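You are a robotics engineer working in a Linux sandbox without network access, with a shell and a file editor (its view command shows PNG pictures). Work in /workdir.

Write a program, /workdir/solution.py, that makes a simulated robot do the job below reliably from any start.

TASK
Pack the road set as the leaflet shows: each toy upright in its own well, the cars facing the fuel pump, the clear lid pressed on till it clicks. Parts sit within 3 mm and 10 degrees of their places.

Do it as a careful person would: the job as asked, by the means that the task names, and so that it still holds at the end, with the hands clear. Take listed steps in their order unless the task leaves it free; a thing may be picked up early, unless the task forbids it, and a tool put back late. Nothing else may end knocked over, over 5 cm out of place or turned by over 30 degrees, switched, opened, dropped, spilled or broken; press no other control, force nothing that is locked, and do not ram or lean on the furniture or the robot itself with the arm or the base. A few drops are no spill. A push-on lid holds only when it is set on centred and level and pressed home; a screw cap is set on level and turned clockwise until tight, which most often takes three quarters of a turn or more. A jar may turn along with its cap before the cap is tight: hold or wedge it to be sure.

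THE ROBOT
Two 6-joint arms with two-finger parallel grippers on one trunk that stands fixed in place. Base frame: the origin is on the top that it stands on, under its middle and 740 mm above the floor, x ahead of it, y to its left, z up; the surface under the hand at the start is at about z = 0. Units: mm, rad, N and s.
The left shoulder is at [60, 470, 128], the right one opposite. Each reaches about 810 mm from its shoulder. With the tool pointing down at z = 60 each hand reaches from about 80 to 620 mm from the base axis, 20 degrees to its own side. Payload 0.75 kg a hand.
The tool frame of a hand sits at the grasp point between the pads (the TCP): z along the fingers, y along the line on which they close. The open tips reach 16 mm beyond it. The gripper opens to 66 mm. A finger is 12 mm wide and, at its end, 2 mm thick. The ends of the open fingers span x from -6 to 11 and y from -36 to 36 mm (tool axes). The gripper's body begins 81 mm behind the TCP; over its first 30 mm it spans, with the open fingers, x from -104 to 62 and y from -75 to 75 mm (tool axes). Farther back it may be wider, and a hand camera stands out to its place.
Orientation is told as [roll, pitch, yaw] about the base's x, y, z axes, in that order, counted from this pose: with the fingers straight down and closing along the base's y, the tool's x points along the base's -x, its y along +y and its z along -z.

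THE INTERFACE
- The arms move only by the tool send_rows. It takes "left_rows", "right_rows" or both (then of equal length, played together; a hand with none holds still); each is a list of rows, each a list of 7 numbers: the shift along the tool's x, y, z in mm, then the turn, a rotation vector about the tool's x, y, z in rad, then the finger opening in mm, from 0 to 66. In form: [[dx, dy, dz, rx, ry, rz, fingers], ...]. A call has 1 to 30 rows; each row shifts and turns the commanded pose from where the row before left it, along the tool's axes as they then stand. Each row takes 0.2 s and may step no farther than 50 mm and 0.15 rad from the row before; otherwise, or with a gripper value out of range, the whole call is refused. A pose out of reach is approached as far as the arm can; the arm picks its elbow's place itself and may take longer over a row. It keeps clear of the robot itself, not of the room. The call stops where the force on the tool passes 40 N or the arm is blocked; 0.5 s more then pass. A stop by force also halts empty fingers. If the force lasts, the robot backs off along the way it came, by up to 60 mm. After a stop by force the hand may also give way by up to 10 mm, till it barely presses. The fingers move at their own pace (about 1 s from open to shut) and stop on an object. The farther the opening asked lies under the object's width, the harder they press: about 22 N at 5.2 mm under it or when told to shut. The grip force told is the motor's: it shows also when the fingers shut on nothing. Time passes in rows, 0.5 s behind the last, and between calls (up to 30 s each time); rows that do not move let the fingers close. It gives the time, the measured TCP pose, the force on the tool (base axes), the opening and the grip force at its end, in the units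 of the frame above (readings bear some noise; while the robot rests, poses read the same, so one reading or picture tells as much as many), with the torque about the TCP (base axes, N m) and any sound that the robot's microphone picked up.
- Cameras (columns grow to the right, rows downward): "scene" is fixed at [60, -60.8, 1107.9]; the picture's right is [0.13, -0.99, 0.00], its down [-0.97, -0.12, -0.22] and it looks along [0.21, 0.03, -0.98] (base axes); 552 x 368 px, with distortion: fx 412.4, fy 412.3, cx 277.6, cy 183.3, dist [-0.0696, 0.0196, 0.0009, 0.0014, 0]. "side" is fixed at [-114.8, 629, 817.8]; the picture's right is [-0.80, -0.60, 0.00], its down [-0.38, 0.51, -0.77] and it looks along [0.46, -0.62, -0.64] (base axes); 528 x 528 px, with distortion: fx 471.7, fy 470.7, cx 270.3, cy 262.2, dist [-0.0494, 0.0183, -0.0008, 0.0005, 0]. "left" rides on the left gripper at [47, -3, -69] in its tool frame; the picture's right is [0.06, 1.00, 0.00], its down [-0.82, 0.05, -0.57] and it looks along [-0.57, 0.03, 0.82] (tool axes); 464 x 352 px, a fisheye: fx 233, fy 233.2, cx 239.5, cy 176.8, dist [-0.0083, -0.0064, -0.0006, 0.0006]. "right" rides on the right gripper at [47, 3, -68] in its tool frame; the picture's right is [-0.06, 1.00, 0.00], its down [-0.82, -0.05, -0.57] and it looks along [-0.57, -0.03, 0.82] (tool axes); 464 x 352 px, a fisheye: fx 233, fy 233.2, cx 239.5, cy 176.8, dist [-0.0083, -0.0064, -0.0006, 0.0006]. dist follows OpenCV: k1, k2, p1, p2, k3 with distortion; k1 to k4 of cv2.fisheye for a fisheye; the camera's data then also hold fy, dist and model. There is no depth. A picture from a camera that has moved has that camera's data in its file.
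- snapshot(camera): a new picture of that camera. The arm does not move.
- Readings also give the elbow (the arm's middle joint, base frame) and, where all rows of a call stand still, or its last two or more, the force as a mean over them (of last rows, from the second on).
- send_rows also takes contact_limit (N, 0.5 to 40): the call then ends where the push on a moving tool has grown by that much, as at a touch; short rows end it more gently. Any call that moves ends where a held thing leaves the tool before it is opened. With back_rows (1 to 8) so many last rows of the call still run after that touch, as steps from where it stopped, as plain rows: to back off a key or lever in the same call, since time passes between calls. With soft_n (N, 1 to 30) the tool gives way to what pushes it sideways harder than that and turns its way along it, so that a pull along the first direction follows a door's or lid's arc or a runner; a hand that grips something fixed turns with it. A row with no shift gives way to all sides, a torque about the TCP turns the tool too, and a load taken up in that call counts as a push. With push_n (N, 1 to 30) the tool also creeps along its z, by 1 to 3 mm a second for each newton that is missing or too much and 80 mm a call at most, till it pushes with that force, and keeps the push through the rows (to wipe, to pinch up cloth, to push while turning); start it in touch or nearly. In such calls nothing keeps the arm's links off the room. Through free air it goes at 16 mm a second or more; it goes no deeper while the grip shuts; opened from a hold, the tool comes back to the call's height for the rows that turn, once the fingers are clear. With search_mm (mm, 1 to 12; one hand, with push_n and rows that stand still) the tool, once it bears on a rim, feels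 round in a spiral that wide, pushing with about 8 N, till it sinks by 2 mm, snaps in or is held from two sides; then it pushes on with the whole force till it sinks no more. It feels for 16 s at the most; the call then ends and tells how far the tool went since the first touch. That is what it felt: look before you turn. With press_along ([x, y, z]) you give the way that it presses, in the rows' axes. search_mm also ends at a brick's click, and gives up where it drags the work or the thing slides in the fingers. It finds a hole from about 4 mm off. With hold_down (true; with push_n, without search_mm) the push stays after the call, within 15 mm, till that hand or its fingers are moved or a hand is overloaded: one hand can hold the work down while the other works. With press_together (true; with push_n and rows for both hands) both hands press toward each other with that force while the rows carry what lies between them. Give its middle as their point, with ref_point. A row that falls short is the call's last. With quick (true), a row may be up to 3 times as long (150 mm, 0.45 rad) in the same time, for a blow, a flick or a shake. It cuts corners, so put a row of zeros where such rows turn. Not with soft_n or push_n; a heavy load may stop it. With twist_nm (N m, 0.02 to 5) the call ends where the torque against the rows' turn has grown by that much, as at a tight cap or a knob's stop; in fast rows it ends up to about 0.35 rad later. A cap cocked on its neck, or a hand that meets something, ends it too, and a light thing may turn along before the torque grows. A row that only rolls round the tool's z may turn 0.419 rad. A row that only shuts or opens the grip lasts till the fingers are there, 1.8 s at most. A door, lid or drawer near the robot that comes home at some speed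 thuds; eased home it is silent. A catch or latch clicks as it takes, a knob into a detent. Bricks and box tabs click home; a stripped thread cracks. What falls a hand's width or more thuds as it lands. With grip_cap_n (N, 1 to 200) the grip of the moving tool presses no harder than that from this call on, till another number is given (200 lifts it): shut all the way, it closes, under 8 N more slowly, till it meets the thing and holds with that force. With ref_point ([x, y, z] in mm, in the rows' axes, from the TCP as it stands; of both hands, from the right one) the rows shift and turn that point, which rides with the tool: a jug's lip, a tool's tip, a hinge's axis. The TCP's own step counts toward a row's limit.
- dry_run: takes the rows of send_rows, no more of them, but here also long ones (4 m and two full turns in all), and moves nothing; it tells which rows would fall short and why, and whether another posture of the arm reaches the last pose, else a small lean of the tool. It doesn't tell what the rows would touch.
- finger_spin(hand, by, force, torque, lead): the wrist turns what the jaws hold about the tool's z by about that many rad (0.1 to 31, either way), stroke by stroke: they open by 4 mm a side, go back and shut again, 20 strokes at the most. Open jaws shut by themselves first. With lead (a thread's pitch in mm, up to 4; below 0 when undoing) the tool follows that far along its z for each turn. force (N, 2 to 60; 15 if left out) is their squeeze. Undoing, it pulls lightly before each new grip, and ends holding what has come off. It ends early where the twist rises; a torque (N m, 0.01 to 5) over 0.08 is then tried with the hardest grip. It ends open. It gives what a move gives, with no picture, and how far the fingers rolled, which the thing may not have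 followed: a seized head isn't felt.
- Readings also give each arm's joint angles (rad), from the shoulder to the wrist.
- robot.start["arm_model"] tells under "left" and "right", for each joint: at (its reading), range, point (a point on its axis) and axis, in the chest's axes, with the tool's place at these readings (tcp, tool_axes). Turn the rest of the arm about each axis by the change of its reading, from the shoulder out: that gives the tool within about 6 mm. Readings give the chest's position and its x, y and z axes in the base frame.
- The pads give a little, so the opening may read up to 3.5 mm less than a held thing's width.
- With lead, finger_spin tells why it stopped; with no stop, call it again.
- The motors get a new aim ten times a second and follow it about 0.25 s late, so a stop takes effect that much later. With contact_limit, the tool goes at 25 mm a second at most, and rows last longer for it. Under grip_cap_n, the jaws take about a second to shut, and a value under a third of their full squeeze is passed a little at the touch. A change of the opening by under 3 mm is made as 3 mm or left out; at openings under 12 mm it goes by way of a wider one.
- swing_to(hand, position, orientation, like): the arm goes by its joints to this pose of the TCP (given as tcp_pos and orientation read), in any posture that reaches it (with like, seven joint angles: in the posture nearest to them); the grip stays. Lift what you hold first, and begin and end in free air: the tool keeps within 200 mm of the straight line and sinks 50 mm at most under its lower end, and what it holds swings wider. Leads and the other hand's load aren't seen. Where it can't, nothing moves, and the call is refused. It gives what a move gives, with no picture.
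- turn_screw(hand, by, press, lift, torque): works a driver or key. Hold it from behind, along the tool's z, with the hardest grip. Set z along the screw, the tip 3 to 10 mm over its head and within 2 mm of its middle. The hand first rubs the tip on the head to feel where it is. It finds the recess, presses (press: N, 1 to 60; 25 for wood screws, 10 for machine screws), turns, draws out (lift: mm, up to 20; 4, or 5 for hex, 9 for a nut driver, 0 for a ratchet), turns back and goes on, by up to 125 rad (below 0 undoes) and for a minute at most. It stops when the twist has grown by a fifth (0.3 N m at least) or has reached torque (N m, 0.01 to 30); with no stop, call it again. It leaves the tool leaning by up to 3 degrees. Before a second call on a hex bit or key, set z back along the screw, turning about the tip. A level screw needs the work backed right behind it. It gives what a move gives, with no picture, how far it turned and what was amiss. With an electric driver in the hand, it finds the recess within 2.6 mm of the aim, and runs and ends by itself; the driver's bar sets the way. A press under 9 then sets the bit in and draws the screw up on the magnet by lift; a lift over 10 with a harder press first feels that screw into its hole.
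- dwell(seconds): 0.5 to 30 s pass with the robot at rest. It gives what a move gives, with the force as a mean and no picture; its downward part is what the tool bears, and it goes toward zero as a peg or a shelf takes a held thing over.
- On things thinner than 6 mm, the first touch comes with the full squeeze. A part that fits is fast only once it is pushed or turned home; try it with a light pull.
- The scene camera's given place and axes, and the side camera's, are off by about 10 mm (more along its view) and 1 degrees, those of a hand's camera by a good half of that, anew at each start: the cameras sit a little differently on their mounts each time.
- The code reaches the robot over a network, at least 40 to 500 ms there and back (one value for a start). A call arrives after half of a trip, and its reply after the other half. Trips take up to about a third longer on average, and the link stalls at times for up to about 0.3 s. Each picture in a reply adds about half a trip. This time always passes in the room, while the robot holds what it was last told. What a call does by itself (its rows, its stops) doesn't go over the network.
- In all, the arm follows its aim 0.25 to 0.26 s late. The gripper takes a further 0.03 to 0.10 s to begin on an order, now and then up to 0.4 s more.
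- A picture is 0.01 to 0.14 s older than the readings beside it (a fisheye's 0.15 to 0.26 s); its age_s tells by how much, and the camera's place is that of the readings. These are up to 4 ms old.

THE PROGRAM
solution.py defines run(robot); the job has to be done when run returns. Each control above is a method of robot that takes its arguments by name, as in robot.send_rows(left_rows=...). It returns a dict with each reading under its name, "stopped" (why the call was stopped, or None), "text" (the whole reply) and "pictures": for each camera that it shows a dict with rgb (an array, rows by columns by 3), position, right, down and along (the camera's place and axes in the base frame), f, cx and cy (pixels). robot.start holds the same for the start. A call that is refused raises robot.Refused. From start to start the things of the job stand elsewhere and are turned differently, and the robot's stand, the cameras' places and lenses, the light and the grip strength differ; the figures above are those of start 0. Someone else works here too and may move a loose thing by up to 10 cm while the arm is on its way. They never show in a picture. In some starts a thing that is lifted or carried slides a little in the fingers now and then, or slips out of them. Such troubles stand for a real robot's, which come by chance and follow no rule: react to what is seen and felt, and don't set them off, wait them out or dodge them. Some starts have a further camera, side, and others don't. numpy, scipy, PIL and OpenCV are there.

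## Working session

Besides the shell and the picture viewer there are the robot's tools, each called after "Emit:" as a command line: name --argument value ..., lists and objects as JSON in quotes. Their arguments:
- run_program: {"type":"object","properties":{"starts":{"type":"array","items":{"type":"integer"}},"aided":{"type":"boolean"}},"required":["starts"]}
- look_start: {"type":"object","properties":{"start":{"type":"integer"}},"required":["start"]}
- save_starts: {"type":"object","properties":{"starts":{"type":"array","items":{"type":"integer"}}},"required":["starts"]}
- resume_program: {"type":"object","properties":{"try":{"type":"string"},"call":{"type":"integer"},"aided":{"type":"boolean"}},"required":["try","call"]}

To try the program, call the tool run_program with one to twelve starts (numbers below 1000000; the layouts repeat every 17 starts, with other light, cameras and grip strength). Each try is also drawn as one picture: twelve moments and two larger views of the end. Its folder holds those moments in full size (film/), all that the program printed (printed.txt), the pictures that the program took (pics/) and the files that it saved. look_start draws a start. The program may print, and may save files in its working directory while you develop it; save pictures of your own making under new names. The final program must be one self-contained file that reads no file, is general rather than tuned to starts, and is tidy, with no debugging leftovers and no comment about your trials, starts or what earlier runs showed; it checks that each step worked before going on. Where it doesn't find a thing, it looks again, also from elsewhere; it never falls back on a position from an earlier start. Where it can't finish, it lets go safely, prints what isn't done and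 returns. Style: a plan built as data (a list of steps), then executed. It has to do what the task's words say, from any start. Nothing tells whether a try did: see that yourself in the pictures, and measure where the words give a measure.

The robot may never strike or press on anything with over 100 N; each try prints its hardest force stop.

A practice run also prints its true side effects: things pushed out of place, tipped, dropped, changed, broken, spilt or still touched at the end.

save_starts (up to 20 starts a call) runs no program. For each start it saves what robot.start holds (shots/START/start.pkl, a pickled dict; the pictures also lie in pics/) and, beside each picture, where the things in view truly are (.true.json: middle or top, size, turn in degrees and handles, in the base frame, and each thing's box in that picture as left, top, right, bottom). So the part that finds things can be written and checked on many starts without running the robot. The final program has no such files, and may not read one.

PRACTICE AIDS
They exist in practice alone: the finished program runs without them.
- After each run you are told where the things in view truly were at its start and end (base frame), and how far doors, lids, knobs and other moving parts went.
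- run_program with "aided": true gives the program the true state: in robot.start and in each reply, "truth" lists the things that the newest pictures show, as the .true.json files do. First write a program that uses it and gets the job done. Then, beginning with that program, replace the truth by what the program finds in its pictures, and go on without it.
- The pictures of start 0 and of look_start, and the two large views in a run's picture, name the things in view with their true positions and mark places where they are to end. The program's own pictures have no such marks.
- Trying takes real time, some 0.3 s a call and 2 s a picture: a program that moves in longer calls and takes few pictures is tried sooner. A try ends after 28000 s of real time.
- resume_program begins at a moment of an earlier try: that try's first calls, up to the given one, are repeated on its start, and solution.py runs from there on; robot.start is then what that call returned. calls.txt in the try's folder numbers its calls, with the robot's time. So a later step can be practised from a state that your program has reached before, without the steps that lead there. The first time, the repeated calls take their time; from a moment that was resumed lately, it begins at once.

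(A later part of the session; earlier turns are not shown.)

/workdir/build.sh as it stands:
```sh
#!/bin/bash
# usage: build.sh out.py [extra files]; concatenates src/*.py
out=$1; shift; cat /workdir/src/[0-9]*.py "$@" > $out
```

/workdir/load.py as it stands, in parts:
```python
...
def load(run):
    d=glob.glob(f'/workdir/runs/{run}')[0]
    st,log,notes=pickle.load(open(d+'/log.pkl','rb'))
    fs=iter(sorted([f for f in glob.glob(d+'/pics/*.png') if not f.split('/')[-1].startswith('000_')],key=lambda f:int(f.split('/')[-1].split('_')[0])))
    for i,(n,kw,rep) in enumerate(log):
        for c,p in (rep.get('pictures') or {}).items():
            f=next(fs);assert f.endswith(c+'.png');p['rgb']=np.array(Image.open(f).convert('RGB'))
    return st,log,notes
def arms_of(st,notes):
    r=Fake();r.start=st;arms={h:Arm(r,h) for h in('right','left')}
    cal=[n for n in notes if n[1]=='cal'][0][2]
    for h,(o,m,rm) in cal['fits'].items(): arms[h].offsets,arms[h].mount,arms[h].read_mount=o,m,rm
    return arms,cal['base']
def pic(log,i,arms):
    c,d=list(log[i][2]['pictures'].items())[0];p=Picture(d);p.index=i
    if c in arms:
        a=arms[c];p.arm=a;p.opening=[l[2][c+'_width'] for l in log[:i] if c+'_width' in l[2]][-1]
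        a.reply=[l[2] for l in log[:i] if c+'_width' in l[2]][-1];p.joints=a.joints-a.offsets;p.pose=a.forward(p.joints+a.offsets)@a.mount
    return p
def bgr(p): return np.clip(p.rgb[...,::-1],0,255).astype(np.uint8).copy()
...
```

```bash
cd /workdir && cat src/90_main.py dev.py src/55_search.py src/35_toys.py
```

```text
# ---------------------------------------------------------------- the plan

@dataclass
class Step:
    """A step of the plan: the Packer's method that does it, how often to try, and whether the rest depends on it."""
    title: str
    action: callable
    arguments: tuple = ()
    tries: int = 4
    essential: bool = True


def make_plan():
    plan = [Step("clear the view", Packer.clear_the_view), Step("calibrate on the base", Packer.calibrate),
            Step("survey the table", Packer.survey)]
    plan += [Step(f"pack toy {number + 1} of the leaflet's step {step + 1}", Packer.pack_next, (wells, number), 6, essential=False)
             for step, wells in enumerate(LEAFLET) for number in range(len(wells))]
    return plan + [Step("check that each toy sits in its well", Packer.inspect), Step("press the lid on", Packer.close_lid, tries=8)]


def attempt(packer, step):
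    """Do a step, recovering from trouble between tries; tells whether it worked."""
    for _ in range(step.tries):
        try:
            if packer.troubled:
                packer.recover()
            packer.troubled = False
            step.action(packer, *step.arguments)
            return True
        except Exception as trouble:
            packer.troubled = True
            print(f"{step.title}: {trouble}")
            note("trouble", text=str(trouble), trace=None if isinstance(trouble, Trouble) else traceback.format_exc())  #DEV
    return False


def run(robot):
    packer = Packer(robot)
    plan = make_plan()
    for number, step in enumerate(plan):
        if not attempt(packer, step) and step.essential:
            print("Not done:", "; ".join(step.title for step in plan[number:]))
            print("Toys not packed:", ", ".join(well.toy for well in packer.world.empty_wells()) or "none")
            break
    else:
        print("The set is packed and the lid has clicked home.")
    attempt(packer, Step("take the hands away", Packer.withdraw))


# ------------------------------------------------ development harness
import pickle, time, traceback


class Logged:
    def __init__(self, robot):
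        self.robot, self.start, self.Refused, self.log = robot, robot.start, robot.Refused, []
        self.notes = []

    def __getattr__(self, name):
        f = getattr(self.robot, name)

        def call(**kw):
            rep = f(**kw)
            slim = dict(rep)
            if rep.get("pictures"):
                slim["pictures"] = {c: {k: v for k, v in p.items() if k != "rgb"} for c, p in rep["pictures"].items()}
            self.log.append((name, kw, slim))
            return rep
        return call

    def note(self, tag, **data):
        self.notes.append((len(self.log), tag, data))

    def save(self):
        pickle.dump((self.start, self.log, self.notes), open("log.pkl", "wb"))


ROBOT = None


def note(tag, **data):
    if ROBOT: ROBOT.note(tag, **data)


def dump(world):
    return dict(toys=[(t.name, t.pose, WELLS.index(t.well) if t.well else None) for t in world.toys], fixtures=[(t.name, t.pose) for t in world.fixtures],
                mat=world.mat and world.mat.pose, lid=world.lid and world.lid.pose, base=world.base.pose)


main = run


def experiment(robot):
    main(robot)


def run(robot):
    np.set_printoptions(suppress=True, linewidth=200, precision=2)
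    global ROBOT
    robot = ROBOT = Logged(robot)
    try:
        experiment(robot)
    except Exception:
        print(traceback.format_exc()[-900:])
    finally:
        robot.save()
# ---------------------------------------------------------------- finding things in pictures

FREE = np.array([0.1, 0.1, 0.1, 3, 3, 3])
LEVEL = np.array([0.1, 0.1, 2, 300, 300, 3])
ON_TABLE = np.array([0.01, 0.01, 50, 1e4, 1e4, 3])
FAINT, SURE = 0.2, 0.34


def table_grid(xs, ys, zs):
    return np.stack(np.meshgrid(xs, ys, zs, indexing="ij"), -1).reshape(-1, 3).astype(np.float32)


def climb(shape, poses, views, spread, chains=(96, 32, 12, 6, 3, 2, 1)):
    """Improve poses on the colour score by random steps, dropping the worse ones as it goes.

    spread: the first steps' size along and about the base frame's axes."""
    random = np.random.default_rng(0)
    poses = np.array(poses)
    for done, count in enumerate(chains):
        poses = poses[:count if done else None]
        steps = random.normal(size=(len(poses), max(int(160 / len(poses) ** 0.65), 3), 6)) * spread * 0.72 ** done
        steps[:, 0] = 0
        turns = Rotation.from_rotvec(steps[..., 3:].reshape(-1, 3)).as_matrix().reshape(steps.shape[:2] + (3, 3))
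        turns = turns @ poses[:, None, :3, :3]
        trials = frames(turns, apply(poses, shape.centre[None]) + steps[..., :3] - turns @ shape.centre)
        scores = shape.score(trials.reshape(-1, 4, 4), views)[0].reshape(len(poses), -1)
        poses = trials[np.arange(len(poses)), scores.argmax(1)][np.argsort(-scores.max(1))]
    return poses[0]


def refine(shape, pose, views, firmness, reaches=(4, 3, 2, 2), expected=None, axes=None):
    """Fit a pose to the outline in the views; gives it with the share of the outline that was found.

    firmness: how it is held to the expected pose along and about the axes (pixels per mm and rad);
    these are the base frame's, at the shape's centre, unless others are given."""
    expected = pose if expected is None else expected
    axes = shift(apply(expected, shape.centre)) if axes is None else axes

    def prior(trial):
        return difference(axes, trial @ inv(expected) @ axes) * firmness

    for reach in reaches:
        matches = [shape.match(view, pose, reach) for view in views]
        pose = align(pose, matches, max(reach / 4, 0.5), prior)
    support = np.concatenate([m.weights / (1 + m.misses(pose) ** 2) for m in matches])
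    return pose, support.sum() / (len(support) + 12)


def agreement(shape, pose, views):
    """How well the colours in the views fit (-1 to 1), and how many whole views of the shape they amount to."""
    (confirmed,), (visible,) = shape.score(pose[None], views)
    return confirmed / (visible + 20), visible / (np.linalg.norm(shape.surface[1], axis=1).sum() / 4)


def shown(toy, view):
    """The share of a toy that a view could show, if the view is close enough."""
    close = np.linalg.norm(toy.centre - view.picture.pose[:3, 3]) < 300
    return close * sample(view.mask, view.picture.pixels(apply(toy.pose, toy.shape.cover))).mean()


def without_things(picture, things, margin=1):
    """The picture's usable pixels, less those that show the things."""
    to_camera = inv(picture.pose)
    return picture.clear * picture.hull_mask([apply(to_camera @ t.pose, part) for t in things for part in t.shape.parts], margin)


def views_of(world, kind, point, pictures, itself=None, count=5):
    """The pictures that show a toy's place best, each masked where other things hide it or look like it."""
    around = point + sphere_points(20) * kind.radius * 0.7
    on_base = world.floor_levels(point[None])[0] == BASE_TOP
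    others = [thing for thing in world.fixtures + world.toys + [world.base] * (not on_base) if thing is not itself]
    ranked = []
    for picture in pictures:
        eye, pixels = picture.pose[:3, 3], picture.pixels(around)
        if sample(picture.clear, pixels).mean() > 0.2:
            distance = np.linalg.norm(point - eye)
            hiding = [thing for thing in others if thing.shape.colour == kind.colour
                      or np.linalg.norm(apply(thing.pose, thing.shape.corners).mean(0) - eye) < distance]
            view = View(picture, without_things(picture, hiding), BASE_TOP + 0.5 if on_base else -np.inf)
            ranked.append((sample(view.mask, pixels).mean() / distance, view))
    ranked.sort(key=lambda entry: -entry[0])
    return [view for worth, view in ranked[:count] if worth > 0.25 * ranked[0][0]]


def colour_peaks(colour, pictures, things, grid, count):
    """The grid points at which the pictures agree best on a colour, apart from the known things."""
    votes, weights = np.zeros((2, len(grid)))
    for picture in pictures:
        mask = without_things(picture, things, 2)
        layers = cv2.blur(np.dstack([picture.evidence[..., colour] * mask + mask, mask]), (3, 3))
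        seen = apply(inv(picture.pose).astype(np.float32), grid)
        found = sample(layers, picture.project(seen)).T * np.minimum(200 / np.linalg.norm(seen, axis=1), 1) ** 2
        votes, weights = votes + found[0], weights + found[1]
    votes = votes / (weights + 0.6)
    found = []
    while len(found) < count and votes.max() > 0.3:
        point = grid[votes.argmax()].astype(float)
        votes[np.linalg.norm(grid - point, axis=1) < 24] = 0
        if distances(point[None], things, 5)[0] > 0:
            found.append(point)
    return found


def judge(kind, pose, views, firmness, **options):
    """Refine a toy's pose; gives it with a merit that is over SURE where the toy is really there."""
    pose, support = refine(kind, pose, views, firmness, **options)
    return pose, support + 0.35 * agreement(kind, pose, views)[0]


def place_toy(world, kind, point, views):
    """The best pose for a toy near a point, level on a floor or leaning, and its merit."""
    floors = set(world.floor_levels(point + sphere_points(12) * 25))
    floors |= {BASE_TOP - WELL_DEPTH} if BASE_TOP in floors else set()
    found = []
    for number, rest in enumerate(kind.rests):
        yaws = np.arange(0, 2 * np.pi / (1 if number else kind.turns) - 0.01, 20 * DEG)
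        seeds = [frame(Z * yaw, [*point[:2], floor]) @ rest for floor in floors for yaw in yaws]
        found.append(judge(kind, climb(kind, seeds, views, [8, 8, 0, 0, 0, 0.2], (40, 12, 5, 2, 1, 1)), views, LEVEL))
    level = max(found, key=lambda fit: fit[1])
    turns = Rotation.random(50, random_state=0).as_matrix()
    seeds = [level[0]] * 10 + list(frames(turns, point - turns @ kind.centre))
    leaning = judge(kind, climb(kind, seeds, views, [5, 5, 5, 0.25, 0.25, 0.25]), views, FREE)
    return leaning if leaning[1] > level[1] + 0.06 else level


def find_toys(world, pictures, grid, ignored=()):
    """Add to the world those of the missing toys that the pictures show, apart from the ignored things."""
    for name in world.missing():
        kind, best, best_merit = KINDS[name], None, SURE
        for point in colour_peaks(kind.colour, pictures, [*world.fixtures, *world.toys, *ignored], grid, 5):
            views = views_of(world, kind, point, pictures)
            if views and best_merit < SURE + 0.16:
                pose, merit = place_toy(world, kind, point, views)
                toy = Thing(name, kind, pose)
                if merit > best_merit and world.has_room_for(toy) and agreement(kind, pose, views)[1] > 1.2:
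                    best, best_merit = toy, merit
        if best:
            best.merit = best_merit  #DEV
            best.pose = world.right_way_up(best)
            world.toys.append(best)


def footprint_match(pictures, world, bulk, grid):
    """The grid point at which a thing's footprint best fits where no picture shows the table's wood."""
    cell = grid[0, 1, 1] - grid[0, 0, 1]
    wood, looks = np.moveaxis(sum(sample(np.dstack([(p.evidence[..., WOOD] > -0.5) * p.clear, p.clear]), p.pixels(grid))
                                  for p in pictures), 2, 0)
    hidden = (1 - 2 * np.minimum(wood / np.maximum(0.3 * looks, 0.5), 1)) * np.minimum(looks, 1)
    hidden[distances(grid + 4 * Z, world.fixtures + world.floors[1:], 20) < 8] = 0
    span = np.ceil(abs(bulk.corners[:, :2]).max(0) / cell).astype(int) + 5
    around = table_grid(*(np.arange(-n, n + 1) * cell for n in span), [4]).reshape(*(2 * span + 1), 3)
    inside = (bulk.distances(around).min(2) < 0).astype(np.uint8)
    border = cv2.morphologyEx(inside, cv2.MORPH_GRADIENT, np.ones((9, 9)))
    match = cv2.filter2D(hidden, -1, border * (2.0 * inside - 1), borderType=cv2.BORDER_CONSTANT)
    return grid.reshape(-1, 3)[match.argmax()]


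def find_scenery(world, pictures):
    """Find the mat, the leaflet and the plant; tells whether all of them showed."""
    def fit(looks, place):
        views = [View(picture, without_things(picture, world.fixtures + [world.base])) for picture in pictures]
        pose = climb(looks, [shift(place)] * 6, views, [20, 20, 0, 0, 0, 0]) if looks is POT else shift(place)
        pose, support = refine(looks, pose, views, ON_TABLE, (8, 6, 4, 3, 2))
        supports.append(support)
        return pose

    supports, world.fixtures = [], world.robot_parts[:]
    grid = table_grid(range(40, 760, 4), range(-640, 640, 4), [0]).reshape(180, 320, 3)
    world.mat = Thing("mat", MAT_SHAPE, fit(MAT_SHAPE, footprint_match(pictures, world, MAT_SHAPE, grid)))
    behind = grid[grid[:, 0, 0] > world.mat.pose[0, 3] + 140]
    leaflet = fit(LEAFLET_SHEET, footprint_match(pictures, world, LEAFLET_STAND, behind))
    world.fixtures.append(Thing("leaflet", LEAFLET_STAND, leaflet))
    for leaves in colour_peaks(GREEN, pictures, world.fixtures, behind.reshape(-1, 3) + np.float32([0, 0, 110]), 1):
        world.fixtures.append(Thing("plant", PLANT, fit(POT, leaves * [1, 1, 0])))
    return len(supports) == 3 and min(supports) > 0.25


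def find_lid(world, pictures, grid):
    """The lid, standing on the mat or lying askew, as its handle shows it; None if it does not show."""
    known = world.fixtures + world.toys
    for point in colour_peaks(HANDLE.colour, pictures, known, grid, 3):
        views = views_of(world, HANDLE, point, pictures, world.base)
        if views:
            turns = [frame(Z * yaw) @ shift(-HANDLE.centre) for yaw in np.arange(0, np.pi, 10 * DEG)]
            seeds = [shift(*point[:2], MAT_TOP + HANDLE.centre[2]) @ turn for turn in turns]
            level = judge(HANDLE, climb(HANDLE, seeds, views, [15, 15, 0, 0, 0, 0.1]), views, LEVEL, reaches=(6, 4, 3, 2, 2))
            seeds = [shift(point) @ turn for turn in turns]
            askew = judge(HANDLE, climb(HANDLE, seeds, views, [12, 12, 10, 0.15, 0.15, 0.1]), views, FREE, reaches=(6, 4, 3, 2, 2))
            pose, merit = askew if askew[1] > level[1] + 0.1 else level
            note("lid", pose=pose, merits=(level[1], askew[1]), views=len(views))  #DEV
            if merit > SURE + 0.3 and agreement(HANDLE, pose, views)[1] > 1.2:
                return Thing("lid", HANDLE, pose)
    return None
# ---------------------------------------------------------------- the toys

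PRINT = 0.04


class Kind(Shape):
    """A kind of toy, standing on its origin.

    turns: how many turns about its upright axis leave it looking the same. downs: the ways in which it can lie.
    pinches: (point, closing axis, width, demerit) for the fingertips."""

    def __init__(self, colour, parts, turns, downs, pinches):
        super().__init__(parts)
        self.colour, self.turns, self.pinches = COLOUR_NAMES.index(colour), turns, pinches
        self.height = self.corners[:, 2].max()
        self.alike = np.array([frame(Z * 2 * np.pi * i / turns) for i in range(turns)])
        self.rests = []
        for down in [-Z, *downs]:
            pose = frame(Rotation.align_vectors([-Z], [down])[0].as_matrix())
            x, y, _ = apply(pose, self.centre)
            self.rests.append(shift(-x, -y, -apply(pose, self.corners)[:, 2].min()) @ pose)


def cone():
    rings = [(10.3 - 0.15 * (z - 4), z) for z in (4, 19.3, 29, 44)]
    parts = [("orange", box(26, 26, 0, 4))]
    parts += [(colour, lathe(*rings[i:i + 2])) for i, colour in enumerate(("orange", "white", "orange"))]
    axes = [frame(Z * turn * DEG)[:3, 1] for turn in (0, 30, 60)]
    return Kind("orange", parts, 4, [X + 0.218 * Z], [(Z * 24, axis, 14.6, 0.2 * (i > 0)) for i, axis in enumerate(axes)])


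def drum():
    parts = [("yellow", lathe((12.8, 0), (12.8, 38)))]
    parts += [("black", lathe((12.82, z - 0.8), (12.82, z + 0.8))) for z in (12.4, 25.6)]
    return Kind("yellow", parts, 12, [X], [(Z * 24, Y, 25.6, 0)])


def sign(colour, *marks):
    parts = [("grey", lathe((11.5, 0), (11.5, 5.5))), ("grey", lathe((3, 5), (3, 31), sides=12)), (colour, disc(12.5, 6.7, 42.5))]
    parts += [("white", prism(np.array(mark) + [0, 42.5], 6.7 + PRINT)) for mark in marks]
    return Kind(colour, parts, 2, [Y + 0.164 * Z], [(Z * 39, Y, 6.7, 0), (Z * 42.5, X, 25, 1.5), (Z * 22, X, 6, 2)])


def barrier():
    parts = [("white", box(52, 18, 0, 5.7)), ("white", box(52, 8, 22.7, 38))]
    parts += [("white", box(6, 7, 5, 23, x)) for x in (-18, 18)]
    for x in (-25.6, -8.1, 9.4):
        stripe = prism([(x, 23), (x + 9, 23), (x + 16.5, 37.7), (x + 7.5, 37.7)], 0.4 + PRINT, -3.8)
        parts += [("red", stripe), ("red", stripe * [-1, -1, 1])]
    return Kind("white", parts, 2, [Y + 0.155 * Z], [(Z * 28, Y, 8, 0), (Z * 29, X, 52, 1.5)])


def traffic_light():
    parts = [("black", box(21, 21, 0, 6)), ("grey", lathe((3.5, 5), (3.5, 28), sides=12)), ("black", box(15, 15, 27, 59))]
    for colour, z in (("green", 32.9), ("yellow", 43), ("red", 53.1)):
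        lamp = disc(4.7, 15 + PRINT, z, sides=12)
        parts += [(colour, lamp), (colour, lamp[:, [1, 0, 2]])]
    return Kind("black", parts, 4, [X + 0.057 * Z], [(Z * 41, Y, 15, 0)])


def fuel_pump():
    parts = [("black", box(24, 18, 0, 6)), ("teal", box(20, 13.8, 5, 45.7, bevel=1)),
             ("white", lathe((3.1, 45.7), (5.5, 50.3), (3.1, 55), sides=12)), ("white", box(14.5, 13.8 + PRINT, 30.8, 42.4)),
             ("black", box(10.4, 13.8 + 2 * PRINT, 34.5, 38.8)), ("white", box(18, 13.8 + PRINT, 18.4, 23.3))]
    return Kind("teal", parts, 2, [X + 0.052 * Z, Y + 0.054 * Z], [(Z * 32, Y, 13.8, 0), (Z * 32, X, 20, 0.4)])


def car(colour):
    parts = [(colour, box(58, 24, 3.6, 17, bevel=1.8)), (colour, box(29, 22, 28.3, 29, -9.6)),
             ("black", prism([(-25.8, 16.5), (11.7, 16.5), (4.7, 28.5), (-23.9, 28.5)], 21.2))]
    for x in (-18.5, 18.5):
        parts += [("black", disc(6, 26, 6, x, 16)), ("grey", disc(3.2, 26 + PRINT, 6, x, 8))]
    return Kind(colour, parts, 1, [Y, -Y, Z], [(np.array([-4, 0, 20]), Y, 21.2, 0), (Z * 11, Y, 24, 1), (Z * 11, X, 58, 2)])


KINDS = {
    "red car": car("red"), "blue car": car("blue"), "green car": car("green"), "drum": drum(), "cone": cone(),
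    "fuel pump": fuel_pump(),
    "stop sign": sign("red", [(-8.1, -2.6), (8.1, -2.6), (8.1, 2.6), (-8.1, 2.6)]),
    "arrow sign": sign("blue", [(-1.9, -8.6), (1.9, -8.6), (1.9, 0), (-1.9, 0)], [(-6.6, 0), (6.6, 0), (0, 8.6)]),
    "barrier": barrier(), "traffic light": traffic_light(),
}


@dataclass(eq=False)
class Thing:
    """Something whose pose is known; a toy that has been packed also knows its well."""
    name: str
    shape: Shape
    pose: np.ndarray
    well: Well = None

    @property
    def centre(self):
        return apply(self.pose, self.shape.centre)
```

```bash
cd /workdir && cat src/30_base.py src/25_shapes.py; cat ds.py su.py load.py h3.py; ls runs | tail -30
```

```text
# ---------------------------------------------------------------- the base and its wells

MAT_TOP = 9.0
BASE_TOP = 25.6
BASE_HALF = np.array([145.0, 90.0])
WELL_DEPTH = 12.0
WALL_TOP = 5.4


@dataclass(eq=False)
class Well:
    """A well in the base's frame (x toward the pump, y toward the cones); no width means round.

    overhang: the height at which the toy's ends stand out over its wheels."""
    toy: str
    x: float
    y: float
    length: float
    width: float = 0.0
    overhang: float = 0.0

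    @property
    def seat(self):
        """The pose of the packed toy in the base's frame."""
        return shift(self.x, self.y, -WELL_DEPTH)

    def outline(self):
        """Points on the rim, and the directions that lead out of the well there."""
        if not self.width:
            angles = np.arange(0, 2 * np.pi, 5 / self.length)
            out = np.c_[np.cos(angles), np.sin(angles), 0 * angles]
            return [self.x, self.y, 0] + out * self.length / 2, out
        points, out = [], []
        for normal, depth, side in [(X, self.length, self.width), (-X, self.length, self.width),
                                    (Y, self.width, self.length), (-Y, self.width, self.length)]:
            for along in np.linspace(2 - side / 2, side / 2 - 2, int(side / 2.5)):
                points.append([self.x, self.y, 0] + normal * depth / 2 + np.cross(Z, normal) * along)
                out.append(normal)
        return np.array(points), np.array(out)


# The leaflet's steps, in their order.
LEAFLET = [
    [Well("cone", x, 54, 27.4, 27.4) for x in (-110, -66, 66, 110)],
    [Well("stop sign", -22, 54, 24.3), Well("arrow sign", 22, 54, 24.3)],
    [Well("barrier", -98, 0, 53.5, 19.5), Well("barrier", 98, 0, 53.5, 19.5), Well("traffic light", 0, 0, 22.4, 22.4)],
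    [Well("drum", -44, 0, 27.3), Well("drum", 44, 0, 27.3)],
    [Well("red car", -98, -54, 59.6, 27.3, 5.5), Well("blue car", -26, -54, 59.6, 27.3, 5.5),
     Well("green car", 46, -54, 59.6, 27.3, 5.5), Well("fuel pump", 110, -54, 25.5, 19.4)],
]
WELLS = [well for step in LEAFLET for well in step]
RIM_POINTS, RIM_OUT = (np.vstack(part) for part in zip(*(well.outline() for well in WELLS)))
BORDER_POINTS, BORDER_OUT = (part[::2] for part in Well("", 0, 0, 274.2, 164.2).outline())
FEWEST_POINTS = 30


def fit_base(picture, pose, reaches, mask=None, prior=None):
    """Refine the base's pose in the camera's frame on the wells' rims and on the border of its white top.

    Gives the pose, the number of points that fit, and the number of those in view."""
    clear = picture.clear if mask is None else picture.clear * mask
    behind_wall = ((inv(pose)[:3, 3] - BORDER_POINTS) * BORDER_OUT).sum(1, keepdims=True) > 0
    outlines = [(picture.whiteness, RIM_POINTS, RIM_OUT, 1), (picture.warmth, BORDER_POINTS + Z * WALL_TOP * behind_wall, -BORDER_OUT, 0.4)]
    for reach in reaches:
        matches = []
        for image, points, to_white, weight in outlines:
            pixels, normals = picture.across(apply(pose, points), np.cross(Z, to_white) @ pose[:3, :3].T)
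            seen = sample(picture.clear, pixels - 2 * normals) * sample(clear, pixels + 1.5 * normals) * sample(clear, pixels + 3 * normals) > 0.99
            pixels, normals = pixels[seen], normals[seen]
            offsets, strength = rising_edges(image, pixels, normals, reach)
            targets = pixels + normals * offsets[:, None]
            contrast = strength / (sample(image, targets + normals) + 12)
            matches.append(Matches(picture, np.eye(4), points[seen], targets, normals, weight * np.clip(contrast * 9 - 0.35, 0, 1)))
        in_view = sum(len(found.points) for found in matches)
        if in_view < FEWEST_POINTS:
            return pose, 0, in_view
        pose = align(pose, matches, max(reach / 5, 0.3), prior)
    good = np.concatenate([(abs(found.misses(pose)) < slack) & (found.weights > 0.1) for found, slack in zip(matches, (0.7, 1))])
    return pose, int(good.sum()), in_view


def follow_rims(picture, base, things):
    """Fit the base near a pose, with things standing on it or over it.

    Gives its pose in the camera's frame and the share of its outline that was found (None if too little is in view)."""
    to_camera = inv(picture.pose)
    parts = [apply(thing.pose, part) for thing in things for part in thing.shape.parts]
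    mask = picture.hull_mask([apply(to_camera, np.maximum(part, [-np.inf, -np.inf, BASE_TOP])) for part in parts if part[:, 2].max() > BASE_TOP], 0)
    expected, fits = to_camera @ base, []

    def prior(trial):
        return difference(expected, trial) * [0.6, 0.6, 0.5, 300, 300, 90]

    for nudge in (0 * X, X, -X, Y, -Y):
        seen, count, in_view = fit_base(picture, expected @ shift(3.5 * nudge), (7, 5, 3, 2, 2), mask, prior)
        if in_view < FEWEST_POINTS and not fits:
            return expected, None
        fits.append((seen, count / (in_view + 10)))
        if fits[-1][1] > 0.8:
            break
    return max(fits, key=lambda fit: fit[1])


def base_pattern(cell):
    """The base's top as a band-passed picture: white with dark wells."""
    xs, ys = (np.arange(-half, half + 1e-6, cell) for half in BASE_HALF - 5)
    x, y = np.meshgrid(xs, ys)
    top = np.ones(x.shape, np.float32)
    for well in WELLS:
        if well.width:
            top[(abs(x - well.x) < well.length / 2) & (abs(y - well.y) < well.width / 2)] = 0
        else:
            top[np.hypot(x - well.x, y - well.y) < well.length / 2] = 0
    return cv2.GaussianBlur(top, (0, 0), 1) - cv2.GaussianBlur(top, (0, 0), 10 / cell)


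def search_base(picture, guess, span, turns, heights=(0,), mask=None):
    """Look for the base around a guessed pose (camera frame); gives what fit_base gives."""
    cell = 2.5
    pattern = base_pattern(cell)
    clear = picture.clear if mask is None else picture.clear * mask
    layers = np.dstack([np.log(cv2.GaussianBlur(picture.whiteness, (0, 0), 0.7) + 15) * clear, clear])
    candidates = []
    for turn, height in itertools.product(turns, heights):
        plane = guess @ frame(Z * turn, Z * height)
        flat = picture.flatten(layers, plane, BASE_HALF - 5 + span, cell)
        mean = cv2.GaussianBlur(flat, (0, 0), 10 / cell)
        detail = np.clip(flat[..., 0] - flat[..., 1] * mean[..., 0] / (mean[..., 1] + 1e-3), -0.5, 0.5)
        match = cv2.matchTemplate(detail, pattern, cv2.TM_CCORR)
        row, col = np.unravel_index(match.argmax(), match.shape)
        candidates.append((match.max(), plane @ shift(col * cell - span, row * cell - span, 0)))
    candidates.sort(key=lambda c: -c[0])
    coarse = 6 / np.linalg.norm(candidates[0][1][:3, 3]) * picture.focal[0]
    reaches = np.maximum(np.round(coarse * np.array([1, 0.8, 0.6, 0.4, 0.3, 0.2, 0.1])), 2)
    return max((fit_base(picture, pose, reaches, mask) for _, pose in candidates[:4]), key=lambda fit: fit[1])


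def level_base(pose):
    """The pose with its known height and no tilt."""
    return frame(Z * heading(pose), [pose[0, 3], pose[1, 3], BASE_TOP])


def base_white(sightings):
    """A camera's colour for the base's white top in full light, from (picture, base in camera) pairs."""
    spots = np.array([[x, y, 0] for x in range(-130, 131, 5) for y in (-26, 26)])
    colours = []
    for picture, seen in sightings:
        pixels = picture.project(apply(seen, spots))
        colours.append(sample(cv2.blur(picture.rgb, (3, 3)), pixels[sample(picture.clear, pixels) > 0.99]))
    colours = np.vstack(colours)
    return np.median(colours[colours.sum(1) >= np.percentile(colours.sum(1), 75)], axis=0)


# ---------------------------------------------------------------- shapes made of convex parts

def box(length, width, low, high, x=0.0, y=0.0, bevel=0.0):
    corners = np.array(list(itertools.product((-1, 1), repeat=3)))
    half = np.array([length, width, high - low]) / 2
    return np.vstack([corners * (half - bevel * (1 - axis)) for axis in np.eye(3)]) + [x, y, (low + high) / 2]


def rounded_box(length, width, low, high, radius):
    half = np.array([length, width, high - low]) / 2
    corner = half - radius + radius * unit(np.array(list(itertools.product((0, 1), repeat=3)))[1:])
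    return np.vstack([corner * signs for signs in itertools.product((-1, 1), repeat=3)]) + Z * (low + high) / 2


def lathe(*rings, sides=24):
    """A round part about z from (radius, height) pairs."""
    angles = np.arange(sides) * 2 * np.pi / sides
    return np.vstack([np.c_[r * np.cos(angles), r * np.sin(angles), np.full(sides, z)] for r, z in rings])


def prism(outline, width, y=0.0):
    """An (x, z) outline drawn out along y."""
    return np.array([[x, y + side * width / 2, z] for x, z in outline for side in (-1, 1)])


def disc(radius, width, z, x=0.0, sides=24):
    return prism(lathe((radius, 0), sides=sides)[:, :2] + [x, z], width)


def sphere_points(count):
    z = 1 - (2 * np.arange(count) + 1) / count
    angles = np.arange(count) * np.pi * (3 - 5 ** 0.5)
    return np.c_[np.sqrt(1 - z * z) * np.cos(angles), np.sqrt(1 - z * z) * np.sin(angles), z]


VIEW_DIRECTIONS = sphere_points(150)


@dataclass
class View:
    """A picture, the mask of its usable pixels, and the height under which a thing is hidden in a well."""
    picture: Picture
    mask: np.ndarray
    lowest: float = -np.inf


class Shape:
    """Coloured convex parts, with sample points on their edges and on their outer surface."""

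    def __init__(self, parts, spacing=1.5):
        self.parts = [points for _, points in parts]
        self.colours = np.array([COLOUR_NAMES.index(colour) for colour, _ in parts])
        self.colour = self.colours[0]
        self.hulls = [ConvexHull(points) for points in self.parts]
        planes = [np.unique(hull.equations.round(5), axis=0) for hull in self.hulls]
        self.planes = np.vstack(planes)
        self.firsts = np.cumsum([0] + [len(p) for p in planes[:-1]])
        corners = np.vstack(self.parts)
        self.corners = corners[ConvexHull(corners).vertices]
        self.centre = (corners.min(0) + corners.max(0)) / 2
        self.radius = np.linalg.norm(self.corners - self.centre, axis=1).max()
        self.spacing = spacing

    def distances(self, points):
        """How far points lie outside each part, at least (negative inside)."""
        return np.maximum.reduceat(points @ self.planes[:, :3].T + self.planes[:, 3], self.firsts, axis=-1)

    def cast(self, origins, rays):
        """Distance along each ray to the first part it meets (inf for none), and that part's colour (-1)."""
        normals = self.planes[:, :3].T
        closing = rays @ normals + 1e-12
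        travel = -(origins @ normals + self.planes[:, 3]) / closing
        enter = np.maximum.reduceat(np.where(closing < 0, travel, -np.inf), self.firsts, axis=1)
        leave = np.minimum.reduceat(np.where(closing > 0, travel, np.inf), self.firsts, axis=1)
        enter[(enter > leave) | (leave < 0)] = np.inf
        depth = enter.min(1)
        return depth, np.where(np.isinf(depth), -1, self.colours[enter.argmin(1)])

    @cached_property
    def edges(self):
        """Points on the parts' edges, the edges' directions, and the normals of the faces beside them."""
        found = []
        for hull in self.hulls:
            for face, corner in np.argwhere(hull.neighbors > np.arange(len(hull.neighbors))[:, None]):
                normals = hull.equations[[face, hull.neighbors[face, corner]], :3]
                a, b = hull.points[np.delete(hull.simplices[face], corner)]
                count = int(round(np.linalg.norm(b - a) / self.spacing)) * (normals[0] @ normals[1] < 0.9999)
                found += [[a + (b - a) * (i + 0.5) / count, unit(b - a), *normals] for i in range(count)]
        found = np.array(found)
        return found[self.distances(found[:, 0]).min(1) > -0.01]

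    def skin(self, spacing):
        """Points that cover the outer surface, its edges and corners first."""
        points = np.vstack([self.corners, self.edges[:, 0], self.surface[0]])
        kept, nearest = [0], np.full(len(points), np.inf)
        while True:
            nearest = np.minimum(nearest, np.linalg.norm(points - points[kept[-1]], axis=1))
            open_corners = nearest[:len(self.corners)] > spacing / 3
            if not open_corners.any() and nearest.max() < spacing:
                return points[kept]
            kept.append(nearest[:len(self.corners) if open_corners.any() else None].argmax())

    @cached_property
    def cover(self):
        return self.skin(self.radius / 6)

    @cached_property
    def surface(self):
        """Evenly spread points, their colours, and the area each shows toward each view direction."""
        triangles = np.vstack([hull.points[hull.simplices] for hull in self.hulls])
        normals = np.vstack([hull.equations[:, :3] for hull in self.hulls])
        colours = np.repeat(self.colours, [len(hull.simplices) for hull in self.hulls])
        areas = np.linalg.norm(np.cross(triangles[:, 1] - triangles[:, 0], triangles[:, 2] - triangles[:, 0]), axis=1) / 2
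        random = np.random.default_rng(0)
        chosen = random.choice(len(areas), 8000, p=areas / areas.sum())
        points = np.einsum("nk,nkj->nj", random.dirichlet(np.ones(3), len(chosen)), triangles[chosen])
        outside = self.distances(points + 0.005 * normals[chosen]).min(1) > 0
        points, chosen = points[outside], chosen[outside]
        apart = np.c_[points, 2 * normals[chosen], 3 * np.eye(len(COLOUR_NAMES))[colours[chosen]]]
        centres, cluster = kmeans2(apart, apart[:240], minit="matrix", iter=6)
        kept = np.argmin(cdist(centres, apart), axis=1)
        share = np.bincount(cluster, minlength=len(kept)) * areas.sum() / 8000
        points, normals = points[kept], normals[chosen[kept]]
        shown = [np.isinf(self.cast(points + 0.05 * normals, np.tile(way, (len(kept), 1)))[0]) for way in VIEW_DIRECTIONS]
        return points, normals * share[:, None], colours[chosen[kept]], np.array(shown)

    def outline(self, eye):
        """The edge points that show from the eye (in the shape's frame): borders of colours and creases.

        Gives the points, their tangents, and the colours on their two sides (-1 is the background)."""
        points, tangents, first, second = self.edges.transpose(1, 0, 2)
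        rays = points - eye
        aside = 0.05 * unit(np.cross(rays, tangents))
        (near, before), (far, after) = self.cast(eye, rays - aside), self.cast(eye, rays + aside)
        facing = np.maximum((unit(rays) * first).sum(1), (unit(rays) * second).sum(1))
        crease = (facing < -0.15) & ((first * second).sum(1) < 0.3) & (abs(first[:, 2] - second[:, 2]) > 0.7)
        active = ((before != after) | crease) & ((abs(np.minimum(near, far) - 1) < 0.01) | (np.minimum(before, after) < 0))
        return points[active], tangents[active], before[active], after[active]

    def match(self, view, pose, reach):
        """Find the outline in a view, up to reach pixels from where the pose puts it."""
        picture, to_camera = view.picture, inv(view.picture.pose)
        seen = to_camera @ pose
        points, tangents, before, after = self.outline(inv(seen)[:3, 3])
        pixels, normals = picture.across(apply(seen, points), tangents @ seen[:3, :3].T)
        free = (sample(view.mask, pixels + normals) > 0.99) & (sample(view.mask, pixels - normals) > 0.99)
        free &= apply(pose, points)[:, 2] > view.lowest
        points, pixels, normals, before, after = points[free], pixels[free], normals[free], before[free], after[free]
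        values, offsets = profiles(picture.rgb / picture.white.astype(np.float32), pixels, normals, reach)
        slope = np.linalg.norm(values[:, 3:] - values[:, :-3], axis=2)
        middles = offsets[:-3] + 0.75
        agreement = np.zeros(slope.shape)
        for colours, sign in ((before, -1.3), (after, 1.3)):
            inside, outside = (picture.evidence_at(pixels[:, None] + normals[:, None] * (middles + way)[:, None], colours[:, None])
                               for way in (sign, -sign))
            agreement += (inside - outside) * ((colours >= 0) & (before != after))[:, None]
        merit = np.sqrt(slope) * np.clip(0.4 + agreement, 0.03, 1.5) / (1 + (middles / reach) ** 2)
        found, merit = peaks(slope, merit, offsets)
        return Matches(picture, to_camera, points, pixels + normals * found[:, None], normals, np.clip(merit * 5 - 0.2, 0, 1))

    def score(self, poses, views):
        """For a stack of poses: the area (mm2) whose colours the views confirm, and the area they show."""
        points, areas, colours, shown = self.surface
        confirmed, visible = np.zeros((2, len(poses)))
        for view in views:
            seen = inv(view.picture.pose) @ poses
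            eye = -unit(np.einsum("nij,ni->nj", seen[:, :3, :3], seen[:, :3, 3]))
            pixels = view.picture.project(apply(seen.astype(np.float32), points.astype(np.float32)))
            weights = np.maximum(eye @ areas.T, 0) * shown[(eye @ VIEW_DIRECTIONS.T).argmax(1)] * sample(view.mask, pixels)
            if view.lowest > -np.inf:
                weights *= apply(poses, points)[..., 2] > view.lowest
            confirmed += (weights * view.picture.evidence_at(pixels, colours)).sum(1)
            visible += weights.sum(1)
        return confirmed, visible


from load import *
import sys
np.set_printoptions(suppress=True,precision=1,linewidth=200)
# where the measured pose leaves the summed command (after the sag model)
for run in sorted(glob.glob('runs/'+sys.argv[1])):
    st,log,notes=pickle.load(open(run+'/log.pkl','rb'));r=Fake();r.start=st;arms={h:Arm(r,h) for h in('right','left')};cmd={};last={};print(run);hist={h:[] for h in arms}
    for i,(n,kw,rep) in enumerate(log):
        if n=='swing_to': h=kw['hand'];cmd[h]=frame(Rotation.from_euler('xyz',kw['orientation']).as_matrix(),kw['position'])@TOOL_DOWN
        elif n=='send_rows':
            h='left' if 'left_rows' in kw else 'right'
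            path=[]
            for row in kw[h+'_rows']: cmd[h]=cmd[h]@twist(np.array(row[:6]));path.append(cmd[h])
            a=arms[h];a.reply=rep
            if rep['stopped'] or 'push_n' in kw: cmd[h]=a.pose;continue
            q=a.inverse(cmd[h]);want=a.forward(q+a.slack(q)[0]);off=difference(want,a.pose)[:3]
            Q=a.inverse(np.array(path));P=apply(np.array(path),hand_points(kw[h+'_rows'][-1][6]))
            mast=np.hypot(P[...,0],P[...,1]);j=np.unravel_index(mast.argmin(),mast.shape);w=a.links(Q)[1]
            extra=[l for l in rep['text'].split('\n') if not l.startswith(('left','right','time','chest'))]
            hist[h].append((i,off,a.pose[:3,3],a.room(Q).min(),mast.min(),P[j][2],np.hypot(w[:,0],w[:,1]).min(),np.linalg.norm(w-a.shoulder,axis=1).max(),extra,np.argmin(np.minimum(Q-JOINT_LOW,JOINT_HIGH-Q).min(0))))
    for h,H in hist.items():
        E=np.array([x[1] for x in H]);print(' ',h,'median over thirds',[np.median(e,0) for e in np.array_split(E,4)])
        for k,x in enumerate(H):
            if x[8] or x[3]<0 or x[4]<60 or x[7]>592: print('   ',x[0],'off',x[1],'at',x[2],f'room {x[3]:.2f} j{x[9]} mast {x[4]:.0f} z{x[5]:.0f} wrist {x[6]:.0f} far {x[7]:.0f}',x[8] or '')
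from lib import *
import pickle,sys,glob
np.set_printoptions(suppress=True,linewidth=250,formatter={'float':lambda x:f'{x:.1f}'})
def d6(v): return '['+' '.join(f'{x:.1f}' for x in v[:3])+'|'+' '.join(f'{x/DEG:.0f}' for x in v[3:])+']'
# su.py RUNS [-v]: one line per transfer (only the eventful ones without -v)
for run in sorted(glob.glob('runs/'+sys.argv[1])):
    st,log,notes=pickle.load(open(run+'/log.pkl','rb'));lines=[''];packed=[]
    for i,tag,d in notes:
        if tag=='plan': lines.append(f"{i} {d['name'][:7]} {d['arm'][0]} ro{-np.arcsin(d['tool'][2,0])/DEG:.0f}{'' if d['well'] else ' STAGE'}")
        elif tag in('seat','lid seat'): lines[-1]+=f" {d6(d['off'])}"
        elif tag=='lid hover': lines[-1]+=' h'
        elif tag=='press': lines[-1]+=f" press:{d['heard']}"
        elif tag=='released': lines[-1]+=' IN'
        elif tag=='track' and d['packed']: packed.append((d['merit'],d['name']))
        elif tag=='stock':
            if len(packed)>14: lines.append(f"   {i} stock min {' '.join(f'{n}:{m:.2f}' for m,n in sorted(packed[-15:])[:3])} missing {d['missing']}")
            packed=[]
        elif tag=='survey' and d['missing']: lines.append(f"   survey missing {d['missing']}")
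        elif tag=='trouble': lines.append(f"   {i} !! {d['text'][:90]}"+('\n'+d['trace'][-500:] if d.get('trace') else ''))
        if tag=='plan': packed=[]
    print(run,'transfers',sum(n[1]=='plan' for n in notes),'staged',sum('STAGE' in l for l in lines))
    for l,nx in zip(lines,lines[1:]+['']):
        if l and('-v' in sys.argv or '!!' in nx or not(l.endswith('STAGE') or l.endswith('IN') and l.count('[')==1)): print(' ',l)
from lib import *
import pickle,glob
from PIL import Image
np.set_printoptions(suppress=True,linewidth=170,precision=2)
class Fake: pass
def load(run):
    d=glob.glob(f'/workdir/runs/{run}')[0]
    st,log,notes=pickle.load(open(d+'/log.pkl','rb'))
    fs=iter(sorted([f for f in glob.glob(d+'/pics/*.png') if not f.split('/')[-1].startswith('000_')],key=lambda f:int(f.split('/')[-1].split('_')[0])))
    for i,(n,kw,rep) in enumerate(log):
        for c,p in (rep.get('pictures') or {}).items():
            f=next(fs);assert f.endswith(c+'.png');p['rgb']=np.array(Image.open(f).convert('RGB'))
    return st,log,notes
def arms_of(st,notes):
    r=Fake();r.start=st;arms={h:Arm(r,h) for h in('right','left')}
    cal=[n for n in notes if n[1]=='cal'][0][2]
    for h,(o,m,rm) in cal['fits'].items(): arms[h].offsets,arms[h].mount,arms[h].read_mount=o,m,rm
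    return arms,cal['base']
def pic(log,i,arms):
    c,d=list(log[i][2]['pictures'].items())[0];p=Picture(d);p.index=i
    if c in arms:
        a=arms[c];p.arm=a;p.opening=[l[2][c+'_width'] for l in log[:i] if c+'_width' in l[2]][-1]
        a.reply=[l[2] for l in log[:i] if c+'_width' in l[2]][-1];p.joints=a.joints-a.offsets;p.pose=a.forward(p.joints+a.offsets)@a.mount
    return p
def bgr(p): return np.clip(p.rgb[...,::-1],0,255).astype(np.uint8).copy()
def closeup(p,c,half=45,n=240,up=Z):
    "virtual pinhole view centred on world point c"
    z=unit(c-p.pose[:3,3]);x=unit(np.cross(z,up));y=np.cross(z,x)
    g=np.linspace(-half,half,n);P=c+g[None,:,None]*x+g[:,None,None]*y
    im=cv2.remap(bgr(p),p.pixels(P).astype(np.float32),None,cv2.INTER_CUBIC)
    def proj(W):
        d=W-p.pose[:3,3];s=np.linalg.norm(c-p.pose[:3,3])/(d@z)
        return (np.stack([d@x*s,d@y*s],-1)+half)*(n-1)/2/half
    return im,proj
from load import *
import sys
# h3.py RUN:i ... raw pictures with the base's overlay
ims=[];S=1.5;cache={}
for a in sys.argv[1:]:
    run,want=a.split(':');want=int(want)
    if run not in cache: cache={run:load(run)}
    st,log,notes=cache[run];arms,base=arms_of(st,notes)
    k=max(i for i in range(want) if log[i][0]=='snapshot')
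    p=pic(log,k,arms);im=cv2.resize(bgr(p),None,fx=S,fy=S,interpolation=cv2.INTER_CUBIC)
    def dots(P,c):
        for x,y in (p.pixels(P)+.5)*S-.5:
            if abs(x)<2e3 and abs(y)<2e3: cv2.circle(im,(int(x*16),int(y*16)),9,c,-1,cv2.LINE_AA,4)
    for i,t,d in notes:
        if i==k+1 and t in('held','track'):
            kind=KINDS.get(d['name'],HANDLE);dots(apply(d['pose'],kind.outline(apply(inv(d['pose']),p.pose[:3,3]))[0]),(0,255,0))
        if i==k+1 and t=='base': dots(apply(d['pose'],RIM_POINTS),(255,0,255));dots(apply(d['pose'],BORDER_POINTS),(0,255,255))
    im=im[:-60,80:-80].copy();cv2.putText(im,a,(4,18),0,0.6,(0,0,255),2);ims.append(im)
n=3 if len(ims)!=4 else 2
while len(ims)%n: ims.append(ims[0]*0)
cv2.imwrite('v/h.png',np.vstack([np.hstack(ims[i:i+n]) for i in range(0,len(ims),n)]))
007_start31
007_start32
008_start2
008_start20
008_start5
009_start2
009_start20
009_start5
010_start10
010_start3
011_start2
012_start9
013_start12
013_start2
013_start3
013_start8
014_start1
014_start12
014_start3
014_start8
015_start10
015_start11
015_start13
015_start14
015_start15
015_start16
015_start4
015_start6
015_start7
015_start9
```

```bash
cd /workdir && export OMP_NUM_THREADS=1 && ./build.sh lib.py dev.py && python su.py '015_start16' -v; ls runs/015_start16; python - <<'E'
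from load import *
st,log,notes=pickle.load(open('runs/015_start16/log.pkl','rb'))
for i,t,d in notes:
    if 165<=i<=200:
        if t=='stock': print(i,t,[(n,p[:3,3].round(0),p[:3,2].round(2),w) for n,p,w in d['world']['toys'] if n=='barrier'],d['missing'])
        elif t in('held','track'): print(i,t,d['name'],d['pose'][:3,3],d['pose'][:3,2],round(d['merit'],2))
        elif t=='trouble': print(i,d['text'])
        else: print(i,t)
E
```

```text
runs/015_start16 transfers 13 staged 0
  65 cone l ro7 [0.9 1.3 2.7|1 -0 0] IN
  81 cone r ro30 [-0.2 -0.1 6.8|0 0 0] IN
  98 cone r ro-8 [0.4 0.2 3.4|-0 -1 0] IN
  115 cone r ro-22 [-0.1 1.0 2.9|1 -1 0] IN
  133 stop si r ro-22 [0.4 -1.1 4.5|-0 0 -0] IN
  151 arrow s r ro-15 [-0.1 -0.5 4.8|0 0 -0] IN
  169 barrier r ro-30
     180 !! the right arm was stopped: stopped in row 5 (right hand): the held thing left the tool; th
     191 !! there is no way to take the barrier
     198 !! there is no way to take the barrier
     202 !! there is no way to take the barrier
     206 !! there is no way to take the barrier
     214 !! there is no way to take the barrier
  221 traffic r ro-8 [-0.2 -1.2 3.5|-0 1 -0] IN
     239 !! there is no way to take the barrier
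     246 !! there is no way to take the barrier
     253 !! there is no way to take the barrier
     260 !! there is no way to take the barrier
     267 !! there is no way to take the barrier
     274 !! there is no way to take the barrier
  282 drum r ro-22 [0.3 -0.6 2.1|-0 0 0] IN
  299 drum r ro-0 [0.2 0.0 4.2|0 1 -0] IN
     315 !! there is no way to take the red car
     322 !! there is no way to take the red car
     329 !! there is no way to take the red car
     339 !! there is no way to take the red car
     346 !! there is no way to take the red car
     354 !! there is no way to take the red car
  361 blue ca r ro-8 [-0.3 0.3 -0.6|-0 1 -1] IN
  378 green c l ro-0 [-0.9 1.0 3.9|0 -1 -1] [-0.5 0.7 3.7|0 -1 -0] IN
  404 fuel pu r ro-0 [-0.3 0.9 3.4|0 -1 -0] IN
     438 !! there is no way to take the barrier
     457 !! there is no way to take the barrier
     479 !! there is no way to take the barrier
     501 !! there is no way to take the barrier
calls.txt
film
film.png
log.pkl
pics
printed.txt
solution.py
165 base
165 held arrow sign [406.69   3.56  18.4 ] [-0. -0.  1.] 0.52
165 seat
168 released
169 base
169 track arrow sign [406.99   3.19  13.53] [-0.01 -0.01  1.  ] 0.74
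169 plan
172 track barrier [ 381.23 -213.65   10.91] [-0. -0.  1.] 0.97
174 at
175 grip
180 the right arm was stopped: stopped in row 5 (right hand): the held thing left the tool; the commanded pose is now the measured one
191 base
191 base
191 base
191 base
191 track green car [140.24   4.01   1.25] [ 0.   -0.01  1.  ] 0.64
191 track cone [405.73  89.58  16.6 ] [0.01 0.01 1.  ] 0.65
191 track cone [407.48 -85.86  15.7 ] [ 0.01 -0.01  1.  ] 0.54
191 track cone [406.94 133.9   16.82] [ 0.01 -0.    1.  ] 0.6
191 track stop sign [406.91  46.49  14.72] [-0. -0.  1.] 0.7
191 track arrow sign [406.11   2.    14.85] [-0.01 -0.01  1.  ] 0.71
191 stock [('barrier', array([ 400., -309.,   10.]), array([ 0., -0.,  1.]), None), ('barrier', array([350., 133.,  32.]), array([-1.  ,  0.02, -0.01]), None)] []
191 there is no way to take the barrier
198 base
198 base
198 base
198 base
198 track cone [407.27 -40.28  15.82] [0.   0.01 1.  ] 0.58
198 track cone [406.14  91.74  16.6 ] [ 0. -0.  1.] 0.62
198 track cone [408.57 -84.25  15.79] [ 0.   -0.01  1.  ] 0.62
198 track cone [407.51 135.64  16.69] [ 0.01 -0.01  1.  ] 0.69
198 track stop sign [406.99  48.13  14.65] [ 0. -0.  1.] 0.61
198 track arrow sign [406.77   3.35  14.64] [-0.01 -0.01  1.  ] 0.65
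198 track barrier [350.26 133.86  32.48] [-1.    0.02 -0.01] 0.85
198 stock [('barrier', array([ 400., -309.,   10.]), array([ 0., -0.,  1.]), None), ('barrier', array([350., 134.,  32.]), array([-1.  ,  0.02, -0.01]), None)] []
198 there is no way to take the barrier
```

```bash
cd /workdir && export OMP_NUM_THREADS=1 && python - <<'E'
from load import *
st,log,notes=load('015_start16');arms,base=arms_of(st,notes)
ks=[i for i in range(181,199) if log[i][0]=='snapshot'];print(ks)
ims=[cv2.resize(bgr(pic(log,k,arms)),None,fx=1.2,fy=1.2) for k in ks[:6]]
cv2.imwrite('v/h.png',np.vstack([np.hstack(ims[:3]),np.hstack(ims[3:6])]))
print(base)
E
```

```text
[185, 188, 190, 192, 195, 197]
[[  0.     1.     0.   353.94]
 [ -1.     0.     0.    25.18]
 [  0.     0.     1.    25.6 ]
 [  0.     0.     0.     1.  ]]
```

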